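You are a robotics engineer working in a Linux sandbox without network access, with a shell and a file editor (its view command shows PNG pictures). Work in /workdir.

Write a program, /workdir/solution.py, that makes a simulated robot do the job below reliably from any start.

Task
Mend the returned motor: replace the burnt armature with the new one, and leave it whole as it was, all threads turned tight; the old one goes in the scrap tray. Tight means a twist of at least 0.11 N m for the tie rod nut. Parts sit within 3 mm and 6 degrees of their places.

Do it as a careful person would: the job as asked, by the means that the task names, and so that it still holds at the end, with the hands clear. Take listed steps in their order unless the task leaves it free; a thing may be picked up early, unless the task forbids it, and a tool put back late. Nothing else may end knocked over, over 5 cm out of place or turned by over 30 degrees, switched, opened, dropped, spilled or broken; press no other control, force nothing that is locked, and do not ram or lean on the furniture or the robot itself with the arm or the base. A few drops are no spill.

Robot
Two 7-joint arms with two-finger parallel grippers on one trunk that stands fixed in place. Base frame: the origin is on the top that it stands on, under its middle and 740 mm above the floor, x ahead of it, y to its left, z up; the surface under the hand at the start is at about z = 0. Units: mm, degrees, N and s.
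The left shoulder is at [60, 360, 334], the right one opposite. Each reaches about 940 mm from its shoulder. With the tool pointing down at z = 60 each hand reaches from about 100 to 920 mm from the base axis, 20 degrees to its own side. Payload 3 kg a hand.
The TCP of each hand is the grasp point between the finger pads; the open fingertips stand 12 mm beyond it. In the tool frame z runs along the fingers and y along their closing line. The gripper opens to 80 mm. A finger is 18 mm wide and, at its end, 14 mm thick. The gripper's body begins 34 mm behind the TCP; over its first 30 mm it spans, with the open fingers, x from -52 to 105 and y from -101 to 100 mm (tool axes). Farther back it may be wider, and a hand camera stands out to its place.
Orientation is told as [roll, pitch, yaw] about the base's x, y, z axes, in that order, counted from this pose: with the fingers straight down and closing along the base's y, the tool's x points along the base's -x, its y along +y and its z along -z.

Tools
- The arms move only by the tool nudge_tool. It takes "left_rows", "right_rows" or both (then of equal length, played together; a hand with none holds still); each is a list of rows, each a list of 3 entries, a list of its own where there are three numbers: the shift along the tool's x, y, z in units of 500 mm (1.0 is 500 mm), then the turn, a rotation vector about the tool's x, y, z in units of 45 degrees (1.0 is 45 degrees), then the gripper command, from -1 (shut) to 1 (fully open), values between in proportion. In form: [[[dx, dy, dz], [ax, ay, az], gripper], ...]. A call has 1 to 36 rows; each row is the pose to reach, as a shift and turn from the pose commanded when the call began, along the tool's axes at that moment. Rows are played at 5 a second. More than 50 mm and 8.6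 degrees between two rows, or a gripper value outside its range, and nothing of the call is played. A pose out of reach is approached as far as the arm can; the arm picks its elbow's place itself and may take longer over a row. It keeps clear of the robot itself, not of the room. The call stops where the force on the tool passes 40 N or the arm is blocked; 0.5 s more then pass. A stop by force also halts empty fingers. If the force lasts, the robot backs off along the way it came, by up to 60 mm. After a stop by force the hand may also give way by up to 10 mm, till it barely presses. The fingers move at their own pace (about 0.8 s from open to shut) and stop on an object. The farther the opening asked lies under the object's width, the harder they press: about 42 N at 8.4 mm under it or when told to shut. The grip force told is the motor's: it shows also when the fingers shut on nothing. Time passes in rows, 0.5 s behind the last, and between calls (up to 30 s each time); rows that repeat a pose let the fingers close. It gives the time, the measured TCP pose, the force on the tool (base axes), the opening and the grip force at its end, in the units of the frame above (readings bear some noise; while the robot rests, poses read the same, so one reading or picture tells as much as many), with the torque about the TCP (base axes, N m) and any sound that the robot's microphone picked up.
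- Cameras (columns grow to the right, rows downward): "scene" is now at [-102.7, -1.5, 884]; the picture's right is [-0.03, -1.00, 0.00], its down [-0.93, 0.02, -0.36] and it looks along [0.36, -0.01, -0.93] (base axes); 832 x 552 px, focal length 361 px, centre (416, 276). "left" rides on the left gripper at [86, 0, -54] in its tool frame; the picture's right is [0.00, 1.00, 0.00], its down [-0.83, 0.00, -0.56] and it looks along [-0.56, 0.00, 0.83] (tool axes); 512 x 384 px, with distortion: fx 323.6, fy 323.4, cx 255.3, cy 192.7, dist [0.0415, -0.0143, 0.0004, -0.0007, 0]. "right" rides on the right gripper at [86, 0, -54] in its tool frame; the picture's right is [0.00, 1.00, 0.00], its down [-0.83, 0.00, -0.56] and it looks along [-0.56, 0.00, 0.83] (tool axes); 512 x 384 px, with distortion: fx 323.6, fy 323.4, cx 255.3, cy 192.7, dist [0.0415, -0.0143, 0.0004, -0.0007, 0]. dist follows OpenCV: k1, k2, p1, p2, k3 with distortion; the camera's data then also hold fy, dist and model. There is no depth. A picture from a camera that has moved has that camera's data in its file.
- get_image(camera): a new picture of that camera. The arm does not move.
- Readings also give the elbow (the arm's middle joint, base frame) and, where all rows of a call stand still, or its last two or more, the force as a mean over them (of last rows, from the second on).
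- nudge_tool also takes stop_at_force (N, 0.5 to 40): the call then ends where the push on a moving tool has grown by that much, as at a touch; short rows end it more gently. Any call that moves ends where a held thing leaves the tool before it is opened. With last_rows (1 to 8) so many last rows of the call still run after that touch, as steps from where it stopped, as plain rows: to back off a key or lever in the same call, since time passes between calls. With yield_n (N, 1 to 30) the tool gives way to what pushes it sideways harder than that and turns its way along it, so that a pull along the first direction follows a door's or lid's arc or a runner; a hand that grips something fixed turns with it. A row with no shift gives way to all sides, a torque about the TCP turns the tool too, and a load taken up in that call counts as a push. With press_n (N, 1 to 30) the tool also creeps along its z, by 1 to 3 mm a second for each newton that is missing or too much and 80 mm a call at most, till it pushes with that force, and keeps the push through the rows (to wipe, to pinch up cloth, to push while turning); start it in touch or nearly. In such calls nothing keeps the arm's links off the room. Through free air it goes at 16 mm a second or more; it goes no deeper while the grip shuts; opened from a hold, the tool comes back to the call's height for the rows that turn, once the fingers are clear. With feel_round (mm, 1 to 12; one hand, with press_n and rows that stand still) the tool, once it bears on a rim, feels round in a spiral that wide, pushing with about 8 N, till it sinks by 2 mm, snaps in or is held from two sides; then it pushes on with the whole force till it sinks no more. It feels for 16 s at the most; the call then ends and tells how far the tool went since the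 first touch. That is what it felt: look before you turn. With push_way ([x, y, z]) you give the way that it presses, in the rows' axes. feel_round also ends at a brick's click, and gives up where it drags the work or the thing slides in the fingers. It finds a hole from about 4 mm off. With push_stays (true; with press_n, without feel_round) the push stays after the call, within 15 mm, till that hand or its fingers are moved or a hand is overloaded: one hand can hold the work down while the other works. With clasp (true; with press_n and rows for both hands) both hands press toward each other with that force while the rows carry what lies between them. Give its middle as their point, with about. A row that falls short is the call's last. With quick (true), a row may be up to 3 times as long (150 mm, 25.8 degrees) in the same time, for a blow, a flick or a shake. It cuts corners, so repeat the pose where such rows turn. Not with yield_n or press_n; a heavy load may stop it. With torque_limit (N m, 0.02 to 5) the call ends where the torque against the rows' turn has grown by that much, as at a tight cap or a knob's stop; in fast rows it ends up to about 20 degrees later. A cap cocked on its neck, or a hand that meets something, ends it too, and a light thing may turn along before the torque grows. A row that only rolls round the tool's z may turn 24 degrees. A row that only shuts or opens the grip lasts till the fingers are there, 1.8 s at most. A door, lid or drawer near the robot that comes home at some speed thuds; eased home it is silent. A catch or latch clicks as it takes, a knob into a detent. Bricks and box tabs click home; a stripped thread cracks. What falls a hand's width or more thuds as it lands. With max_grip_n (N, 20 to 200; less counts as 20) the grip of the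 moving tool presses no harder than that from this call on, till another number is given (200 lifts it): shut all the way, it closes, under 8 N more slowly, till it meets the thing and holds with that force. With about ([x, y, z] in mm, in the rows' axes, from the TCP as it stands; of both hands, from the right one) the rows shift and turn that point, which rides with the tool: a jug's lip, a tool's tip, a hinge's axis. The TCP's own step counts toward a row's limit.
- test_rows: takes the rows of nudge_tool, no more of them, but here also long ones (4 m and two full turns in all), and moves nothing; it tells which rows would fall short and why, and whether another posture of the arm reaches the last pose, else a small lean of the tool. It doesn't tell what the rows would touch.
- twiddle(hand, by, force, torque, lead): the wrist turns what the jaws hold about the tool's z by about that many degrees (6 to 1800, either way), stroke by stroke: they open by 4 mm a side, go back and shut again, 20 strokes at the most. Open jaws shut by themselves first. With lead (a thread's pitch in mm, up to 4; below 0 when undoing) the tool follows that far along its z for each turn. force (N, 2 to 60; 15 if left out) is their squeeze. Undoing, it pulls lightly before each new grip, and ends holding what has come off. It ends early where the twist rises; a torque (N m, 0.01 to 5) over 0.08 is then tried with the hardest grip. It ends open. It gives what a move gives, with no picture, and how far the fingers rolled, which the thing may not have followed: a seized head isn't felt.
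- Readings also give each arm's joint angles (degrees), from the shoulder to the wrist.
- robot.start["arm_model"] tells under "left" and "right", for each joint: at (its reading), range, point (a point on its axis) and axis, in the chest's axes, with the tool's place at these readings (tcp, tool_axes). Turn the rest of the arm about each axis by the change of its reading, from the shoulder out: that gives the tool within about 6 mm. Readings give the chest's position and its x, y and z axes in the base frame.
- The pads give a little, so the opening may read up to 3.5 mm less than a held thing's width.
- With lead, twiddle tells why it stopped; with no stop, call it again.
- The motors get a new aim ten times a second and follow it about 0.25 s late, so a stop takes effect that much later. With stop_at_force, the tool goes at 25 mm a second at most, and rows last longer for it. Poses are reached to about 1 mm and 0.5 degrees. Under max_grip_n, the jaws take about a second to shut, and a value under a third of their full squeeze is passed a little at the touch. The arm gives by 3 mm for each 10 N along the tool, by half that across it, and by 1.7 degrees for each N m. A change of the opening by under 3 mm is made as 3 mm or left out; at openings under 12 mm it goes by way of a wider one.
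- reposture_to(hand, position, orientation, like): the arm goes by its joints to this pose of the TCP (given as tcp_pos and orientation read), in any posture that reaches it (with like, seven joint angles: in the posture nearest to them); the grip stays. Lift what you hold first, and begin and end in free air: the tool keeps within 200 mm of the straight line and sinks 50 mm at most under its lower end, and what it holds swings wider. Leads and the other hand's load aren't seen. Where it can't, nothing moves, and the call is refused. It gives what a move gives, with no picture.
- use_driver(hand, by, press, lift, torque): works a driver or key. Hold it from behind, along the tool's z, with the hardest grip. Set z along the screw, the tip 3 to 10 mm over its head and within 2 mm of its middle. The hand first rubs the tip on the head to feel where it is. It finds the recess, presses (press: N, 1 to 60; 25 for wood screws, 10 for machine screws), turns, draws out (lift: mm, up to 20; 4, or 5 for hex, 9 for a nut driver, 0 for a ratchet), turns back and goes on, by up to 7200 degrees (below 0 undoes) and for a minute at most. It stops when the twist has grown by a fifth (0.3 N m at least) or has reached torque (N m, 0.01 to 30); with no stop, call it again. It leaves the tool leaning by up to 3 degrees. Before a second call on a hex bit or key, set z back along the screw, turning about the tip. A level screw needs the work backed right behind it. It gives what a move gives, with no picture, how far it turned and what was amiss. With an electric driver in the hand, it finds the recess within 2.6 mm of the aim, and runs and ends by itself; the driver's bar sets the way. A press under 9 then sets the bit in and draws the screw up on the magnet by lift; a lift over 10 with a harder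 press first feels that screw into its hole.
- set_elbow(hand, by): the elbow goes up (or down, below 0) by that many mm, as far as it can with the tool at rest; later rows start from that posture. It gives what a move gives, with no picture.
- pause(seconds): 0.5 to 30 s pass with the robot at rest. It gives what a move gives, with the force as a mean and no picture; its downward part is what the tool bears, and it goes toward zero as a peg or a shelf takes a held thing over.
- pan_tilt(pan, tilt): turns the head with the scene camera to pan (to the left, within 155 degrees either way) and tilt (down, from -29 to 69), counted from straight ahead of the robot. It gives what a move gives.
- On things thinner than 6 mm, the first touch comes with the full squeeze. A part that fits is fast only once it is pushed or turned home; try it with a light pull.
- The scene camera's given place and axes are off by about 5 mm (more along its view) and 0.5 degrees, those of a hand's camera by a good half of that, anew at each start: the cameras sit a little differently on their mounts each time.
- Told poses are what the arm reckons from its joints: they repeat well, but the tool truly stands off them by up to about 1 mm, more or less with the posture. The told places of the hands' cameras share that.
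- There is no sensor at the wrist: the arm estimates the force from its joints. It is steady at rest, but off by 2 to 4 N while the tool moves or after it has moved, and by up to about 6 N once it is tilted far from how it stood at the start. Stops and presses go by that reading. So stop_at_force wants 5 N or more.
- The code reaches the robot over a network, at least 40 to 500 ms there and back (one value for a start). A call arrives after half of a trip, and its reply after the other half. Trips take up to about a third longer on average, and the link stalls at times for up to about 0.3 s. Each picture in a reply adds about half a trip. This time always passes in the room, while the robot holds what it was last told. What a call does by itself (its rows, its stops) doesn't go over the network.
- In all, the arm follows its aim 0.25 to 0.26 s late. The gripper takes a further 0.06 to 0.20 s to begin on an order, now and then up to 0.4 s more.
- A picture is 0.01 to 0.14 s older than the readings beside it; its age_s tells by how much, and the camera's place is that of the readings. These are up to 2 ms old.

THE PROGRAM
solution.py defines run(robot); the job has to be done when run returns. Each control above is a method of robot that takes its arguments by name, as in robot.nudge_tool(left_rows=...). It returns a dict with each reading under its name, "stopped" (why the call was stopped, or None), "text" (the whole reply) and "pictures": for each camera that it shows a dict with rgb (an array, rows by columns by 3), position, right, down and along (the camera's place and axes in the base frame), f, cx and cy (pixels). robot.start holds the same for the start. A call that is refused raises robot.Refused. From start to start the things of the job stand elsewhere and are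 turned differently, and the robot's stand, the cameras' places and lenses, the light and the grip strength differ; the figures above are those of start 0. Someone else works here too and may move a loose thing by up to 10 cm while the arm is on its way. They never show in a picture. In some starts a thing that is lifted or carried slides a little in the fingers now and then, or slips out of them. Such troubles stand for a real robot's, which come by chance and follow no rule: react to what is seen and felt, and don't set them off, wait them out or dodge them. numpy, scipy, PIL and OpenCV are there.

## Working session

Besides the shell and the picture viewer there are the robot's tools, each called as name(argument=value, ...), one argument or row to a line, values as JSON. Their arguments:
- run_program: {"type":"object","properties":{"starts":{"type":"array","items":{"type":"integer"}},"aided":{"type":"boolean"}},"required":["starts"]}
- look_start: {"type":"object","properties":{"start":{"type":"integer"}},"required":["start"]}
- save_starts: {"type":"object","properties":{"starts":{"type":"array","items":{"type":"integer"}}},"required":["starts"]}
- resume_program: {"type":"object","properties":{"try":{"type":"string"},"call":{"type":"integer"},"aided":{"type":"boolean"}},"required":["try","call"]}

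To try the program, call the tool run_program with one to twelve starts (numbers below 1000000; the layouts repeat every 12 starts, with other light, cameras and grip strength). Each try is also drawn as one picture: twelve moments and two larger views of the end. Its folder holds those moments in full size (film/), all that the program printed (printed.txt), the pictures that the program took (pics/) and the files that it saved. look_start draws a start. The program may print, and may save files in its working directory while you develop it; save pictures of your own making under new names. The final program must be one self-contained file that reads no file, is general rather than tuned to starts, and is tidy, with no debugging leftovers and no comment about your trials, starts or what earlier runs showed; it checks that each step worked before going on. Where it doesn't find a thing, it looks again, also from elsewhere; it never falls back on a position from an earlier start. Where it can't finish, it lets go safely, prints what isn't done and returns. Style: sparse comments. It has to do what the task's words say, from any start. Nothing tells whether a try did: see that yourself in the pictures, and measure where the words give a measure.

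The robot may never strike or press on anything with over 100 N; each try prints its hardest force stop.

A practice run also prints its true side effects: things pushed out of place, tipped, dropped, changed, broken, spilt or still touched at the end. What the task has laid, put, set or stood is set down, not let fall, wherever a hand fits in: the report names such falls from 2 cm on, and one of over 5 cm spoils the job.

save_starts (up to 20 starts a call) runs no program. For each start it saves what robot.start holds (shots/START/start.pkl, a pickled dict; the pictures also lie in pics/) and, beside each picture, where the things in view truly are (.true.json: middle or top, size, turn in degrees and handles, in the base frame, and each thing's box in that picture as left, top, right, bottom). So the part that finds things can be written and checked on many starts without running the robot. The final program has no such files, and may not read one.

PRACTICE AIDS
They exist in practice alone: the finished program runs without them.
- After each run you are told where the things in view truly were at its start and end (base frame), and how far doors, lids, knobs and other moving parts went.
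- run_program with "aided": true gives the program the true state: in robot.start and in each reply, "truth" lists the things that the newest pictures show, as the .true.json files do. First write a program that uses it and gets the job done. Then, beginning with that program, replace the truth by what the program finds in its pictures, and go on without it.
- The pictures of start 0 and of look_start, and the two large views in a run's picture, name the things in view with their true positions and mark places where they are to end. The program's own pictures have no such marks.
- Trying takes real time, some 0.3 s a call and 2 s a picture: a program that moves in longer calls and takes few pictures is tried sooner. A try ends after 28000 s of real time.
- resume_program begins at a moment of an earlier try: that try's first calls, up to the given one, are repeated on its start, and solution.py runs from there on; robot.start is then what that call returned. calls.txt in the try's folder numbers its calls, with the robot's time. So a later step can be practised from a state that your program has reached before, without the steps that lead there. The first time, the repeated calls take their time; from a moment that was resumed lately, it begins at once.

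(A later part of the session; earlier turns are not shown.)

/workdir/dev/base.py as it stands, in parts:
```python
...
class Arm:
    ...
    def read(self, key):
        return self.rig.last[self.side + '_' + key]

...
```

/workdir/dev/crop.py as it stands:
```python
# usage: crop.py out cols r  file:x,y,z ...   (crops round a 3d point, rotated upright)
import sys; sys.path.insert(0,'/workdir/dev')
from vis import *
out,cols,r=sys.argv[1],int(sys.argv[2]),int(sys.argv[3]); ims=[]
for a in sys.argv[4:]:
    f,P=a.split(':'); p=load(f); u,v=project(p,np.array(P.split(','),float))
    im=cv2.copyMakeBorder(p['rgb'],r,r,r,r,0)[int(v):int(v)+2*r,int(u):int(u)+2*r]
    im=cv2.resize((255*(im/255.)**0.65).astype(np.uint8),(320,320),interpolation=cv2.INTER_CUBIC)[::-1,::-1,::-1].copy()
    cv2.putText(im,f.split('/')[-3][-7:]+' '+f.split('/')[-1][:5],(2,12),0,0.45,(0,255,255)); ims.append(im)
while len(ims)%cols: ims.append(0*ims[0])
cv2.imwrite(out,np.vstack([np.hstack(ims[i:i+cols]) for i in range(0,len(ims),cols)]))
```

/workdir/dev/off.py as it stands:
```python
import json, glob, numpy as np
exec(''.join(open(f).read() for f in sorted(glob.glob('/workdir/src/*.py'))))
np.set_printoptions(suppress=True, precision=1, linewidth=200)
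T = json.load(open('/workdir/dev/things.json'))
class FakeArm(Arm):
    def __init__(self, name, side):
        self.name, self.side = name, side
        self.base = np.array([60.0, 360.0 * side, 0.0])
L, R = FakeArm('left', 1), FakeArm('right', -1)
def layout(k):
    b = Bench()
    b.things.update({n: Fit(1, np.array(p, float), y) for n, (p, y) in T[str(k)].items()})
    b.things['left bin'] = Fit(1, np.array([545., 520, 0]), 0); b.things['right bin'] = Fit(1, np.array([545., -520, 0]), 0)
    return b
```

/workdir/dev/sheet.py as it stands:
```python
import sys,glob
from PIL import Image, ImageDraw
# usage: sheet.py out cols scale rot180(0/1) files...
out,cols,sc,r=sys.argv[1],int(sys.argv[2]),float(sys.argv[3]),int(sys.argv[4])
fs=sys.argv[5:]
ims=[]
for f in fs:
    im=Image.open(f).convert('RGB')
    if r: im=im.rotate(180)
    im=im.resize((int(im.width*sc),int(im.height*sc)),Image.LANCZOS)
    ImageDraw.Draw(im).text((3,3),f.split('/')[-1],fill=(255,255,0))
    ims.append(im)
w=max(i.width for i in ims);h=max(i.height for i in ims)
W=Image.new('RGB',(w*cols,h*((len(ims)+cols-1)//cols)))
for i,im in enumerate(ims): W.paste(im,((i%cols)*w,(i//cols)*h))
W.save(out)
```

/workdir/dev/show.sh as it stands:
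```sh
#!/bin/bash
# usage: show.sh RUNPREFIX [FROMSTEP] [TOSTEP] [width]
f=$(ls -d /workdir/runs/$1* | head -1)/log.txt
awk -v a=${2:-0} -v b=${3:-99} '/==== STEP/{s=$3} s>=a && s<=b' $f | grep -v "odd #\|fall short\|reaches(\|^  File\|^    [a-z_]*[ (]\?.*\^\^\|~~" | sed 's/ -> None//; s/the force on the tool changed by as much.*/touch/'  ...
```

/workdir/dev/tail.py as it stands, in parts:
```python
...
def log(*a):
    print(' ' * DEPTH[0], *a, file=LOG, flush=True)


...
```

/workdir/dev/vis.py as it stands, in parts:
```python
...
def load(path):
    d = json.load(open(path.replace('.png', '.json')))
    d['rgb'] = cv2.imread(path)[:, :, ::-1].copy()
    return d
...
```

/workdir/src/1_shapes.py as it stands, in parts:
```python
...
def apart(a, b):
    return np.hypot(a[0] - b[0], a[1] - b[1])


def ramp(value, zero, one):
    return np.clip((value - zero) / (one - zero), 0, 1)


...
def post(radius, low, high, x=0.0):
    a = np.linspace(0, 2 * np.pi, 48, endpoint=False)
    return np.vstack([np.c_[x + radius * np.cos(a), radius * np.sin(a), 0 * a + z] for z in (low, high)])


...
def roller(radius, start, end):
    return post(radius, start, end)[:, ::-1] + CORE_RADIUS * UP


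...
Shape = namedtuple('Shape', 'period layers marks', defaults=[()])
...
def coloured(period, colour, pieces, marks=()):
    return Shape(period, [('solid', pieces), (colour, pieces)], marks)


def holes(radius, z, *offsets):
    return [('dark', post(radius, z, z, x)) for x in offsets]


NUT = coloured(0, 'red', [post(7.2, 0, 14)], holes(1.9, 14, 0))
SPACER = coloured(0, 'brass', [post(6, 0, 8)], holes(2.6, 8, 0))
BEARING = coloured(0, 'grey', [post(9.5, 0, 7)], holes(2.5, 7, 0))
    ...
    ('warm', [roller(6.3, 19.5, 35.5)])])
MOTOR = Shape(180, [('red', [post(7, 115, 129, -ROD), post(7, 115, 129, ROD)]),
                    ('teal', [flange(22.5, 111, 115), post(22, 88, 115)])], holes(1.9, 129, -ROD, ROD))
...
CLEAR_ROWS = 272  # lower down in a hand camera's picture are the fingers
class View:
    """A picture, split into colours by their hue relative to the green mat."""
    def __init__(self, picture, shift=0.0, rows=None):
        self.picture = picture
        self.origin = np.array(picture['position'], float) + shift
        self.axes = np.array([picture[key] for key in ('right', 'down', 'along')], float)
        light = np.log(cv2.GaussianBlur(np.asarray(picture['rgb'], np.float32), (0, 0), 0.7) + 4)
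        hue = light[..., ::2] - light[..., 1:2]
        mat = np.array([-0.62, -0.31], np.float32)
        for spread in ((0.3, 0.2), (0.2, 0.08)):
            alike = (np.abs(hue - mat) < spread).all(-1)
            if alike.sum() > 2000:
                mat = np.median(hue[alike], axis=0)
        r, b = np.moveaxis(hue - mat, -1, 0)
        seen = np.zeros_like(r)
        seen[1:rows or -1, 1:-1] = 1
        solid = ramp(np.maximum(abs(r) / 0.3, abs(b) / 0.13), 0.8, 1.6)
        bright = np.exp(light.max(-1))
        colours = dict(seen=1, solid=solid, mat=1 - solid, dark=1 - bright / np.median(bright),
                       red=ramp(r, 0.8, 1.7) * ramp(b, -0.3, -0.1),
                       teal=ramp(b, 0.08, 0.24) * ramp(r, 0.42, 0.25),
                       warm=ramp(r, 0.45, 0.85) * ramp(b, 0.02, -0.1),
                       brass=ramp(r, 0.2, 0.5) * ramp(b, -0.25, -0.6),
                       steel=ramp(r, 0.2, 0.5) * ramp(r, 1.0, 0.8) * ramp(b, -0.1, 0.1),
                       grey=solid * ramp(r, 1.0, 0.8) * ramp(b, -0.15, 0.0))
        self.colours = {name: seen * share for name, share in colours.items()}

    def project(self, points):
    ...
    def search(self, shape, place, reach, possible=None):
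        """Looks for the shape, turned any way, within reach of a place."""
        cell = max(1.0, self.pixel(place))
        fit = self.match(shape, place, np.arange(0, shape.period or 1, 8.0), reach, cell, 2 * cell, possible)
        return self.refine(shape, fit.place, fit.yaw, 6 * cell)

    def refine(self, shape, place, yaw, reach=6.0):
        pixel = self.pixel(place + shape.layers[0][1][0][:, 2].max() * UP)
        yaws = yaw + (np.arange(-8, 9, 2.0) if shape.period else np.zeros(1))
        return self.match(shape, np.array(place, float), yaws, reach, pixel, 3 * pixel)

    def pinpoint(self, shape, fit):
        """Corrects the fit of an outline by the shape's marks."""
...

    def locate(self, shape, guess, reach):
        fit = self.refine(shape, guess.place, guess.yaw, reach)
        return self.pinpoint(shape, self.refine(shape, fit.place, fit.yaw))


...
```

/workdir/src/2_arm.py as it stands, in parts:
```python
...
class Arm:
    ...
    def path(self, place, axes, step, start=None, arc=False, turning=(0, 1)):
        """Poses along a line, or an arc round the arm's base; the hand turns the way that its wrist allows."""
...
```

```bash
cd /workdir; bash dev/show.sh 034_start7 19 19 620 | grep -v "reposture\|locate\|look()\|close_on\|STOP\|feel\|L.twiddle" | sed 's/ypr\[[^]]*\] e\[[^]]*\]//; s/  */ /g' | cut -c1-320
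```

```text
 ==== STEP 19 clear the hands after call 669 t 1429.1
 > finale()
 RAMP -108.5:0.02 -105.6:0.15 -102.4:0.05 -99.4:0.09 -96.4:0.03 -93.4:0.13 -90.6:0.22 -87.6:0.09 -84.3:0.03 -81.4:0.14 -78.4:0.20 -75.3:0.19 -72.2:0.20 -69.3:0.14 -66.4:0.10 -63.4:0.14
 [('end shield', 102.0, -90.0, 1), ('tie rod nu', 123.0, 50.0, 0), ('tie rod nu', 122.0, -144.0, 0)]
 L.roll(-60) -> False | #694 t1462 p[210.1 18.8 129.9] F[0.3 3.5 2. ] T0.15 gap 14.2/39 j[56 10 2 61]
 TOP second nut | #699 t1468 p[210.3 19. 141.1] F[-0.3 4.5 9.5] T0.19 gap 0.0/30 j[60 6 1 62]
 [('end shield', 102.0, -91.0, 1), ('tie rod nu', 123.0, 49.0, 0), ('tie rod nu', 122.0, -84.0, 0)]
 TWIDDLE fingers rolled: 352.0 / strokes: 8 / stopped: it turns too hard, or the strokes slip, at about 0.32 N m
 TOP first nut | #710 t1539 p[210.7 80.8 142.4] F[-1.3 6.1 12.7] T0.20 gap 0.0/30 j[55 7 4 0]
 [('end shield', 102.0, -92.0, 1), ('tie rod nu', 123.0, 20.0, 0), ('tie rod nu', 122.0, -85.0, 0)]
 TWIDDLE fingers rolled: 2.0 / strokes: 2 / stopped: the twist at the wrist rose to the torque asked for
 !! finale() the left hand met something 
 > recover()
 ==== STEP 19 clear the hands after call 722 t 1566.7
 > finale()
 RAMP -108.1:0.15 -105.0:0.10 -102.5:0.15 -99.3:0.17 -96.5:0.10 -93.3:0.16 -90.2:0.09 -87.1:0.19 -84.2:0.16 -81.4:0.25 -78.3:0.13 -75.1:0.10 -72.0:0.16 -69.5:0.16 -66.2:0.20 -63.3:0.15
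 [('end shield', 102.0, -91.0, 1), ('tie rod nu', 123.0, 20.0, 0), ('tie rod nu', 122.0, -36.0, 0)]
 L.roll(-60) -> False | #748 t1599 p[210.4 18.6 129.6] F[0.8 3.5 3.9] T0.03 gap 13.9/39 j[51 15 2 61]
 TOP second nut | #753 t1606 p[210.7 18.2 141.3] F[-0.3 4.8 9.6] T0.20 gap 0.0/30 j[51 15 4 60]
 [('end shield', 102.0, -91.0, 1), ('tie rod nu', 123.0, 20.0, 0), ('tie rod nu', 122.0, 25.0, 0)]
 TWIDDLE stops so far: 1, the hardest at 40 N / fingers rolled: 720.0 / strokes: 6
 TOP first nut | #765 t1667 p[210.2 81. 142.1] F[-2.3 5.8 10.7] T0.14 gap 0.0/30 j[ 71 -12 -8 -118]
 [('end shield', 102.0, -92.0, 1), ('tie rod nu', 123.0, 14.0, 0), ('tie rod nu', 122.0, 23.0, 0)]
 TWIDDLE stops so far: 1, the hardest at 40 N / fingers rolled: 2.0 / strokes: 2 / stopped: the twist at the wrist rose to the torque asked for
 !! finale() the left hand met something 
 > recover()
 ==== STEP 19 clear the hands after call 776 t 1697.3
 > finale()
 RAMP -108.2:0.12 -105.4:0.12 -102.3:0.12 -99.1:0.11 -96.4:0.04 -93.5:0.09 -90.3:0.14 -87.2:0.17 -84.4:0.12 -81.4:0.18 -78.4:0.11 -75.2:0.22 -72.2:0.15 -69.0:0.15 -66.5:0.23 -63.3:0.11
 [('end shield', 102.0, -91.0, 1), ('tie rod nu', 123.0, 14.0, 0), ('tie rod nu', 122.0, 73.0, 0)]
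 L.roll(-60) -> False | #802 t1730 p[210.7 18.9 129.8] F[1.6 2.9 0.7] T0.16 gap 13.9/39 j[44 22 4 59]
 TOP second nut | #807 t1736 p[210.8 18.3 141.5] F[-0.8 5.6 10. ] T0.11 gap 0.0/31 j[44 22 6 58]
 [('end shield', 102.0, -91.0, 1), ('tie rod nu', 123.0, 14.0, 0), ('tie rod nu', 122.0, 133.0, 0)]
 TWIDDLE stops so far: 2, the hardest at 40 N / fingers rolled: 720.0 / strokes: 7
 TOP first nut | #819 t1807 p[210.2 80.3 141.8] F[-1.1 1.5 9.5] T0.11 gap 0.0/29 j[ 72 -13 -8 -118]
 [('end shield', 102.0, -92.0, 0), ('tie rod nu', 123.0, -76.0, 0), ('tie rod nu', 122.0, 133.0, 0)]
 TWIDDLE stops so far: 2, the hardest at 40 N / fingers rolled: 426.0 / strokes: 4 / stopped: the twist at the wrist rose to the torque asked for
 TOP first nut | #830 t1853 p[209.9 80.6 141.1] F[0.2 3.8 6.8] T0.20 gap 0.0/31 j[ 72 -13 -9 -129]
 [('end shield', 102.0, -92.0, 0), ('tie rod nu', 122.0, -121.0, 0), ('tie rod nu', 122.0, 133.0, 0)]
 TWIDDLE stops so far: 2, the hardest at 40 N / fingers rolled: 244.0 / strokes: 4 / stopped: the twist at the wrist rose to the torque asked for
 TOP second nut | #841 t1896 p[209.8 19. 141.1] F[-0.7 4.1 6. ] T0.11 gap 0.0/30 j[ 44 22 7 -36]
 [('end shield', 101.0, -90.0, 0), ('tie rod nu', 122.0, -119.0, 0), ('tie rod nu', 122.0, -133.0, 0)]
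 RAMP -113.8:0.25 -116.7:0.24 -119.8:0.23 -123.1:0.28 -125.9:0.13 -129.2:0.19
 [('end shield', 101.0, -92.0, 0), ('tie rod nu', 122.0, -121.0, 0), ('tie rod nu', 122.0, -137.0, 0)]
 TWIDDLE stops so far: 2, the hardest at 40 N / fingers rolled: 17.0 / strokes: 2 / stopped: the twist at the wrist rose to the torque asked for
 [('end shield', 101.0, -91.0, 0), ('tie rod nu', 122.0, -120.0, 0), ('tie rod nu', 122.0, -140.0, 0)]
 TWIDDLE stops so far: 2, the hardest at 40 N / fingers rolled: 99.0 / strokes: 3 / stopped: the twist at the wrist rose to the torque asked for
 [('end shield', 101.0, -91.0, 0), ('tie rod nu', 122.0, -120.0, 0), ('tie rod nu', 122.0, -158.0, 0)]
 TWIDDLE stops so far: 2, the hardest at 40 N / fingers rolled: 180.0 / strokes: 3
 [('end shield', 101.0, -92.0, 0), ('tie rod nu', 122.0, -121.0, 0), ('tie rod nu', 122.0, -162.0, 0)]
 TWIDDLE stops so far: 2, the hardest at 40 N / fingers rolled: 180.0 / strokes: 2
 [('end shield', 101.0, -92.0, 0), ('tie rod nu', 122.0, -121.0, 0), ('tie rod nu', 122.0, -164.0, 0)]
 TWIDDLE stops so far: 2, the hardest at 40 N / fingers rolled: 180.0 / strokes: 2
 [('end shield', 101.0, -92.0, 0), ('tie rod nu', 122.0, -121.0, 0), ('tie rod nu', 122.0, -165.0, 0)]
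 RAMP -104.5:0.09 -102.9:0.01 -100.6:0.05 -98.7:0.03 -96.7:0.18 -94.7:0.19 -92.7:0.00 -90.5:0.06 -88.6:0.03 -86.8:0.13 -84.6:0.04 -82.6:0.11 -80.6:0.14 -78.6:0.08 -76.5:0.10 -74.5:0.05
 [('end shield', 101.0, -90.0, 0), ('tie rod nu', 122.0, -89.0, 0), ('tie rod nu', 122.0, -163.0, 0)]
 ==== END calls 915 t 2066.0
```

```bash
cd /workdir
grep -h -A3 "left the tool" runs/0{19,29,30}*/log.txt | cut -c1-260 | head -50; grep -h "left the tool" runs/*/calls.txt | head -5 | cut -c1-300; ls runs/030_start7/pics | grep right | tr '\n' ' '; ls runs/028_start0/pics | grep png | tr '\n' ' '
```

```text
       STOP #48 nudge_tool stopped in row 3 (left hand): the held thing left the tool; the commanded pose is now the measured one
    !! L.feel([196. -14.  13.]) it slipped out of the left hand | #48 t289 p[195.8 -14.3  44.5] ypr[-59.7   0.1   0.1] e[0. 0. 0.] F[0.5 1.1 2.3] gap 0.0/21 j[ 10 -16  22]
    !! set_down(L [196. -14.  15.] ypr[-60.   0.   0.] 30.50) it slipped out of the left hand 
   !! park(first nut) it slipped out of the left hand 
--
      STOP #406 nudge_tool stopped in row 5 (right hand): the held thing left the tool; the commanded pose is now the measured one
      odd #406 {'heard': 'thud'}
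   !! turn_sideways() it slipped out of the right hand 
  !! hand_over_new() it slipped out of the right hand 
--
     STOP #243 nudge_tool stopped in row 15 (left hand): the held thing left the tool; the commanded pose is now the measured one
  !! L.feel([320.  100.  429.7]) the ring slipped out of the left hand | #243 t532 p[319.9 100.  406.4] ypr[-90.   -0.2   0. ] e[0. 0. 0.] F[-2.8 -0.4 -2. ] T0.22 gap 20.2/0 j[ 42   1   1 -46]
  !! lift_off(ring 72) the ring slipped out of the left hand 
 > recover()
--
      STOP #316 nudge_tool stopped in row 5 (right hand): the held thing left the tool; the commanded pose is now the measured one
   !! take(R armature ARMATURE Grasp([-0.85  0.   16.81] [ 30.  46. 180.  25.   0.   0.])) the armature slipped out of the right hand 
  !! hand_over_new() the armature slipped out of the right hand 
 > recover()
--
      STOP #350 nudge_tool stopped in row 1 (right hand): the held thing left the tool; the commanded pose is now the measured one
   !! turn_sideways() the armature slipped out of the right hand 
  !! hand_over_new() the armature slipped out of the right hand 
 > recover()
--
      STOP #467 nudge_tool stopped in row 30 (left hand): the held thing left the tool; the commanded pose is now the measured one
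   !! L.feel([ 209.98 -149.82   89.6 ] 6 1.50) the ring slipped out of the left hand | #467 t995 p[ 210.6 -149.7  100.3] ypr[-89.3   0.3   0. ] e[0. 0. 0.] F[-1.8 -0.1 -1.5] T0.11 gap 12.1/28 j[ 93 -18  13 -25]
   !! lower_onto([ 211.18 -149.67    0.  ] -89.10 122 76) the ring slipped out of the left hand 
  !! fit(ring) the ring slipped out of the left hand 
000_right.json 000_right.png 319_right.json 319_right.png 324_right.json 324_right.png 363_right.json 363_right.png 650_right.json 650_right.png 372_right.png 377_right.png 395_left.png 398_left.png 401_left.png 405_left.png 411_left.png 428_left.png 431_left.png 509_left.png 510_right.png 511_scene.png 
```

```bash
cd /workdir && python dev/sheet.py /tmp/a.png 3 0.9 0 runs/028_start0/pics/372_right.png runs/028_start0/pics/377_right.png runs/028_start0/pics/511_scene.png runs/030_start7/pics/319_right.png runs/030_start7/pics/324_right.png runs/019_start1/pics/066_left.png; python dev/crop.py /tmp/b.png 1 60 runs/031_start7/pics/595_scene.png:320,365,19
```

```text
(no output)
```

View /tmp/a.png

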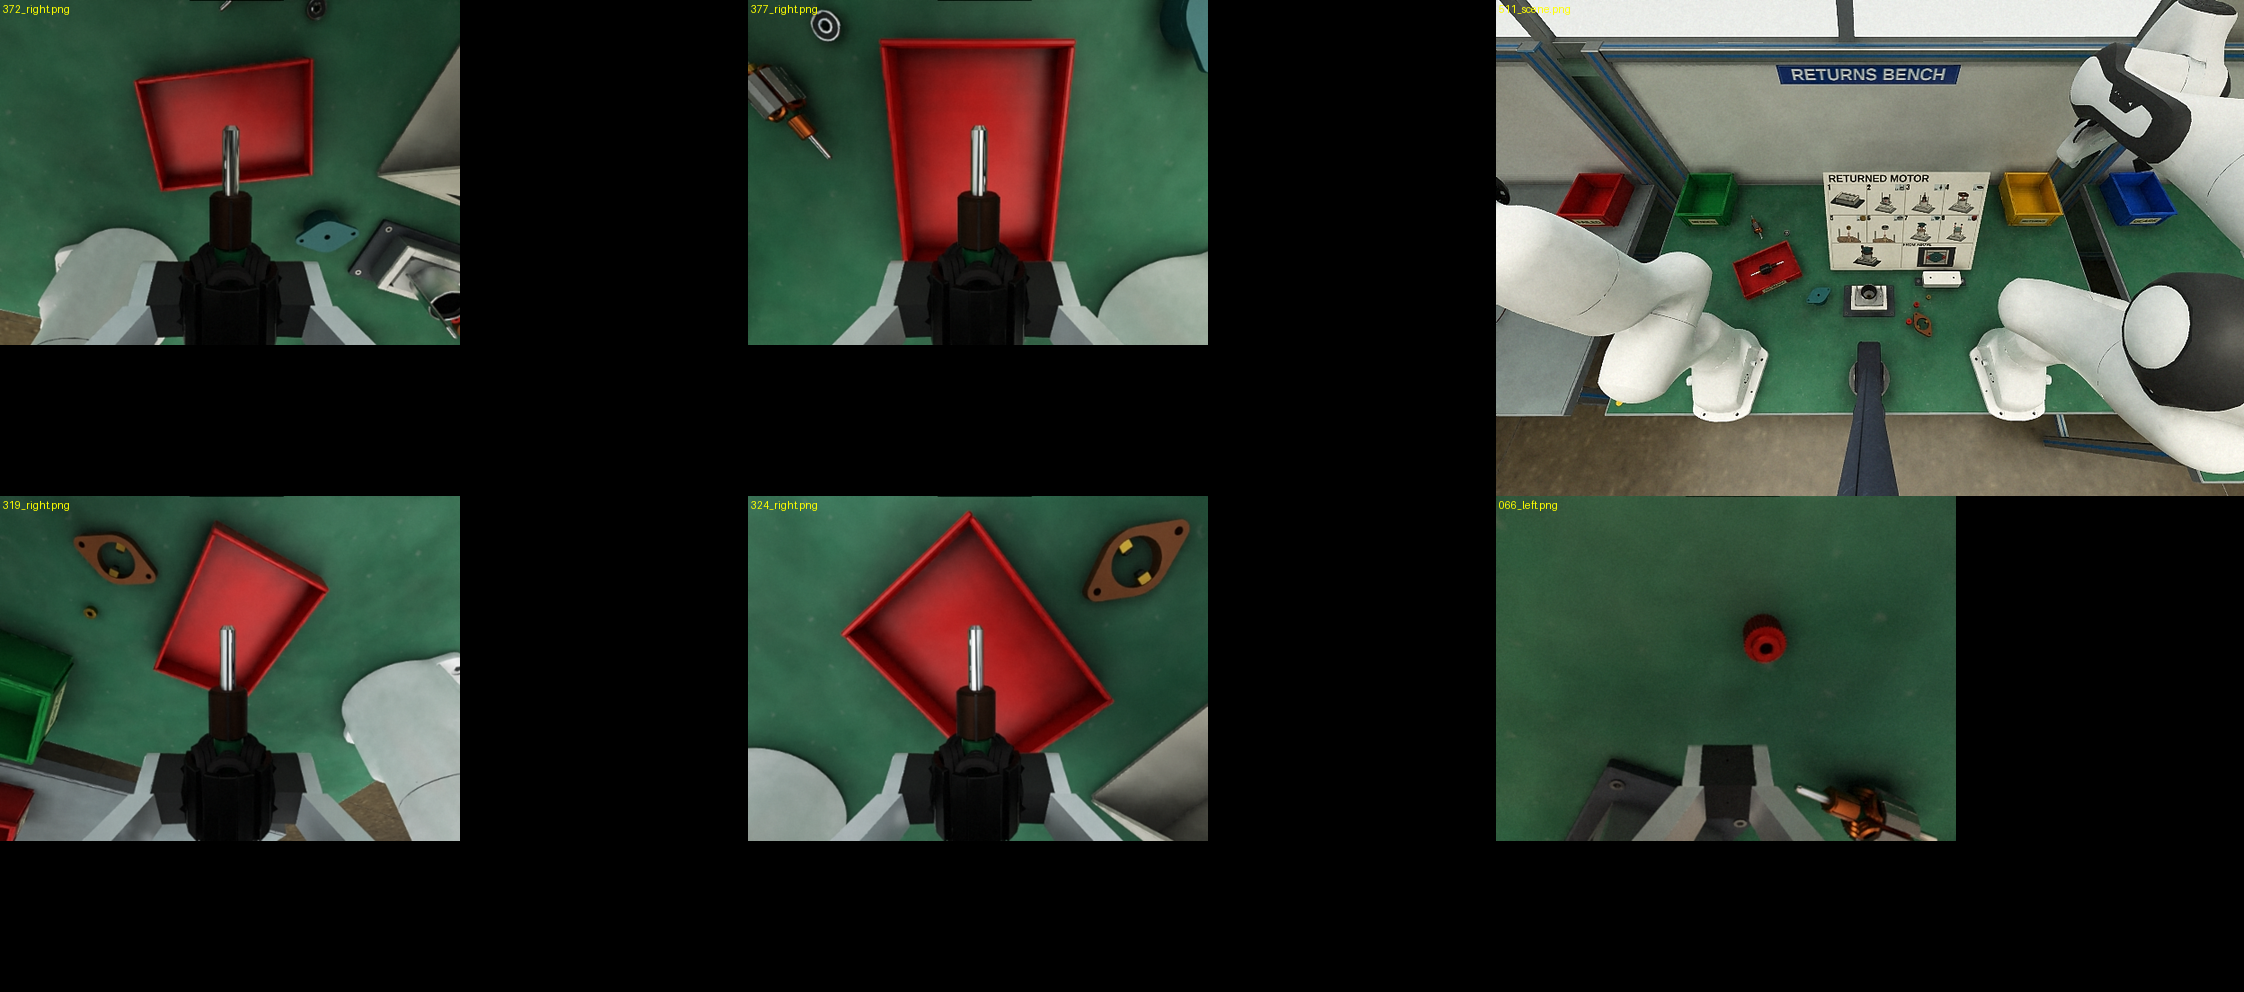

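```bash
cd /workdir && python - <<'EOF'
p='src/1_shapes.py'; s=open(p).read()
s=s.replace("""NUT = coloured(0, 'red', [post(7.2, 0, 14)], holes(1.9, 14, 0))
""","""NUT = coloured(0, 'red', [post(7.2, 2, 14), post(5, 0, 2)], holes(1.9, 14, 0))
UPTURNED_NUT = coloured(0, 'red', [post(7.2, 0, 12), post(5, 12, 14)], holes(1.9, 14, 0))
""")
s=s.replace("""MOTOR = Shape(""","""BURNT = Shape(360, [('black', [roller(12, -17, 17.5), roller(15, -12.5, 12.5), roller(6.3, 17, 35.5)])])
MOTOR = Shape(""")
s=s.replace("""        bright = np.exp(light.max(-1))
        colours = dict(seen=1, solid=solid, mat=1 - solid, dark=1 - bright / np.median(bright),
""","""        bright = np.exp(light.max(-1))
        dark = 1 - bright / np.median(bright)
        colours = dict(solid=solid, dark=dark, black=ramp(dark, 0.35, 0.65),
""")
s=s.replace("""    def locate(self, shape, guess, reach):""","""    def discord(self, shape, guess):
        \"\"\"How far the shape's mark lies from where its outline puts it.\"\"\"
        outline = self.refine(shape, guess.place, guess.yaw)
        marked = self.pinpoint(shape, outline)
        return np.inf if marked is outline else apart(marked.place, outline.place)

    def locate(self, shape, guess, reach):""")
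open(p,'w').write(s)
EOF
grep -n "'seen'\|'mat'" src/*.py; cat > /tmp/t2.py <<'EOF'
import sys; sys.path.insert(0,'/workdir/dev')
exec(open('/workdir/dev/off.py').read())
import vis, glob
np.set_printoptions(precision=2)
def test(f, place, shapes):
    v=View(vis.load(f),0,CLEAR_ROWS)
    u,w=v.project(np.array([place],float))
    if not (20<u[0]<490 and 20<w[0]<255) or np.linalg.norm(v.origin-place)>200: return
    g=v.search(shapes[0],np.array(place,float),25)
    if g.score<.3: return
    print(f[14:], 'd%.0f'%np.linalg.norm(v.origin-place), '%.2f'%g.score, g.place, ['%.2f/%.2f'%(v.refine(s,g.place,0).score, v.discord(s,g)) for s in shapes])
p=vis.load('/workdir/runs/019_start1/pics/066_left.png'); v=View(p,0,CLEAR_ROWS); g=v.search(NUT,np.array([196,-14,0.]),80); print(g)
for f in sorted(glob.glob('/workdir/runs/019_start1/pics/*left.png'))[-4:]: test(f,g.place,[NUT,UPTURNED_NUT])
print()
for f in sorted(glob.glob('/workdir/runs/033_start7/pics/*left.png')):
    for pl in ([304,-31,0],[341,-199,0],[338,-117,0]): test(f,pl,[NUT,UPTURNED_NUT])
for f in sorted(glob.glob('/workdir/runs/030_start7/pics/*left.png')):
    import re
    for m in set(re.findall(r'truth brass spacer \[(\S+), (\S+), 4.0\]',open('/workdir/runs/030_start7/log.txt').read())): test(f,[float(m[0]),float(m[1]),0],[SPACER])
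v=View(vis.load('/workdir/runs/031_start7/pics/595_scene.png')); print(v.search(BURNT,np.array([300,340,4.]),120))
v=View(vis.load('/workdir/runs/028_start0/pics/511_scene.png')); print(v.search(BURNT,np.array([300,240,4.]),120))
EOF
python /tmp/t2.py; grep "burnt" runs/028_start0/log.txt | tail -1
```

```text
Fit(score=0.7668430805206299, place=array([189.2,  24. ,   0. ]), yaw=np.float64(0.0))
019_start1/pics/066_left.png d112 0.72 [189.12  24.41   0.  ] ['0.72/0.88', '0.80/0.36']

033_start7/pics/585_left.png d163 0.85 [ 340.27 -201.62    0.  ] ['0.86/0.87', '0.87/2.18']
033_start7/pics/588_left.png d166 0.87 [ 340.25 -195.45    0.  ] ['0.88/0.82', '0.89/2.09']
033_start7/pics/594_left.png d164 0.92 [ 336.83 -114.63    0.  ] ['0.92/0.69', '0.94/2.89']
033_start7/pics/606_left.png d195 0.87 [ 338.65 -120.91    0.  ] ['0.87/1.15', '0.90/3.18']
033_start7/pics/612_left.png d178 0.85 [ 338.08 -119.58    0.  ] ['0.85/1.07', '0.86/2.22']
033_start7/pics/616_left.png d175 0.89 [303.62 -27.57   0.  ] ['0.90/0.65', '0.91/1.77']
033_start7/pics/616_left.png d178 0.87 [ 337.95 -113.46    0.  ] ['0.87/0.73', '0.88/1.90']
033_start7/pics/622_left.png d152 0.54 [302.53 -28.17   0.  ] ['0.54/1.23', '0.56/2.80']
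033_start7/pics/622_left.png d144 0.88 [ 336.57 -113.68    0.  ] ['0.89/0.84', '0.91/2.36']
033_start7/pics/681_left.png d191 0.88 [302.97 -26.99   0.  ] ['0.88/0.77', '0.89/1.84']
033_start7/pics/684_left.png d190 0.87 [303.12 -33.32   0.  ] ['0.87/0.95', '0.88/1.99']
033_start7/pics/690_left.png d145 0.87 [301.59 -27.7    0.  ] ['0.87/0.83', '0.90/2.39']
030_start7/pics/069_left.png d176 0.67 [ 350.02 -318.32    0.  ] ['0.67/3.96']
030_start7/pics/073_left.png d157 0.50 [ 362.77 -316.5     0.  ] ['0.51/inf']
030_start7/pics/348_left.png d155 0.48 [ 362.46 -315.91    0.  ] ['0.48/inf']
030_start7/pics/351_left.png d183 0.59 [ 349.27 -317.88    0.  ] ['0.59/4.26']
030_start7/pics/412_left.png d133 0.83 [462.43 424.39   0.  ] ['0.83/0.64']
030_start7/pics/422_left.png d168 0.72 [457.55 428.14   0.  ] ['0.73/0.81']
030_start7/pics/441_left.png d146 0.75 [462.91 426.19   0.  ] ['0.75/0.70']
030_start7/pics/444_left.png d147 0.77 [456.35 427.08   0.  ] ['0.77/0.81']
030_start7/pics/450_left.png d143 0.72 [456.71 424.38   0.  ] ['0.72/0.44']
030_start7/pics/476_left.png d147 0.76 [ 364.02 -309.53    0.  ] ['0.76/0.70']
030_start7/pics/479_left.png d147 0.75 [ 363.06 -302.93    0.  ] ['0.75/0.59']
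030_start7/pics/485_left.png d144 0.74 [ 366.53 -303.97    0.  ] ['0.74/0.57']
Fit(score=0.6101298928260803, place=array([271.56, 280.77,   4.  ]), yaw=np.float64(241.82299613952637))
Fit(score=0.8052262663841248, place=array([300.39, 307.63,   4.  ]), yaw=np.float64(299.6687812805176))
         truth burnt armature [306.0, 300.0, 19.0] yaw 14.0 tilt 90
```

```bash
cd /workdir && grep -n -B3 -A1 "met something" runs/034_start7/log.txt | cut -c1-330 | head -24; grep -n "^7[12][0-9]\b\|^ *7[12][0-9][ :.]" runs/034_start7/calls.txt | cut -c1-250 | tail -12; grep -h "close_on(5)" runs/030*/log.txt | cut -c1-200
```

```text
21-     odd #718 {'fingers rolled': 2.0, 'strokes': 2}
22-  L.twiddle(by=720 lead=0.70 force=40 torque=0.16) -> the twist at the wrist rose to the torque asked for | #718 t1562 p[210.2  80.9 130.2] ypr[-18.8   0.2   0.1] e[0. 0. 0.] F[ 0.   3.  -0.1] T0.09 gap 23.8/0 j[46 18 11 35]
23-     STOP #722 nudge_tool stopped in row 4 (left hand): the force on the tool passed its limit at 40 N (the readings are from after the stop); the commanded pose is now the mea
24:  !! finale() the left hand met something 
25- > recover()
--
45-     odd #772 {'fingers rolled': 2.0, 'strokes': 2}
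46-  L.twiddle(by=720 lead=0.70 force=40 torque=0.16) -> the twist at the wrist rose to the torque asked for | #772 t1693 p[209.4  81.5 130.2] ypr[-24.8   0.2   0.1] e[0. 0. 0.] F[1.  2.5 0.6] T0.08 gap 23.8/0 j[40 25 16 26]
47-     STOP #776 nudge_tool stopped in row 3 (left hand): the force on the tool passed its limit at 40 N (the readings are from after the stop); the commanded pose is now the mea
48:  !! finale() the left hand met something 
49- > recover()
718:718 1561.8 s twiddle
719:719 1563.1 s nudge_tool
720:720 1564.2 s nudge_tool
721:721 1565.3 s nudge_tool
722:722 1566.7 s nudge_tool
723:723 1567.8 s nudge_tool
724:724 1569.0 s nudge_tool
725:725 1569.3 s test_rows
726:726 1573.0 s nudge_tool
727:727 1576.7 s nudge_tool
728:728 1577.8 s nudge_tool
729:729 1578.9 s nudge_tool
    L.close_on(5) -> None | #36 t65 p[ 306.  -230.4   17.7] ypr[129.8   0.1   0.1] e[-0.34  0.03  0.2 ] F[-3.  -0.6  0.1] T0.09 gap 4.2/28 j[  51   16  -21 -149]
   L.close_on(5) -> None | #399 t859 p[320.2 100.  403.3] ypr[179.8  -0.2  -0.3] e[0.2 0.  0.6] F[-1.7 -0.7  0.1] T0.02 gap 4.5/28 j[  65  -16  -10 -125]
    L.close_on(5) -> None | #35 t60 p[275.1 -24.8  19.9] ypr[-2.1 14.8 -0.1] e[0.75 0.01 0.9 ] F[0.3 2.1 0.3] T0.20 gap 4.1/39 j[55  3 25 33]
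   L.close_on(5) -> None | #335 t757 p[320.4  99.9 402.7] ypr[-179.9    0.     0.1] e[ 0.4 -0.1  0. ] F[0.3 4.7 1.1] T0.17 gap 4.6/39 j[  65  -17  -10 -125]
```

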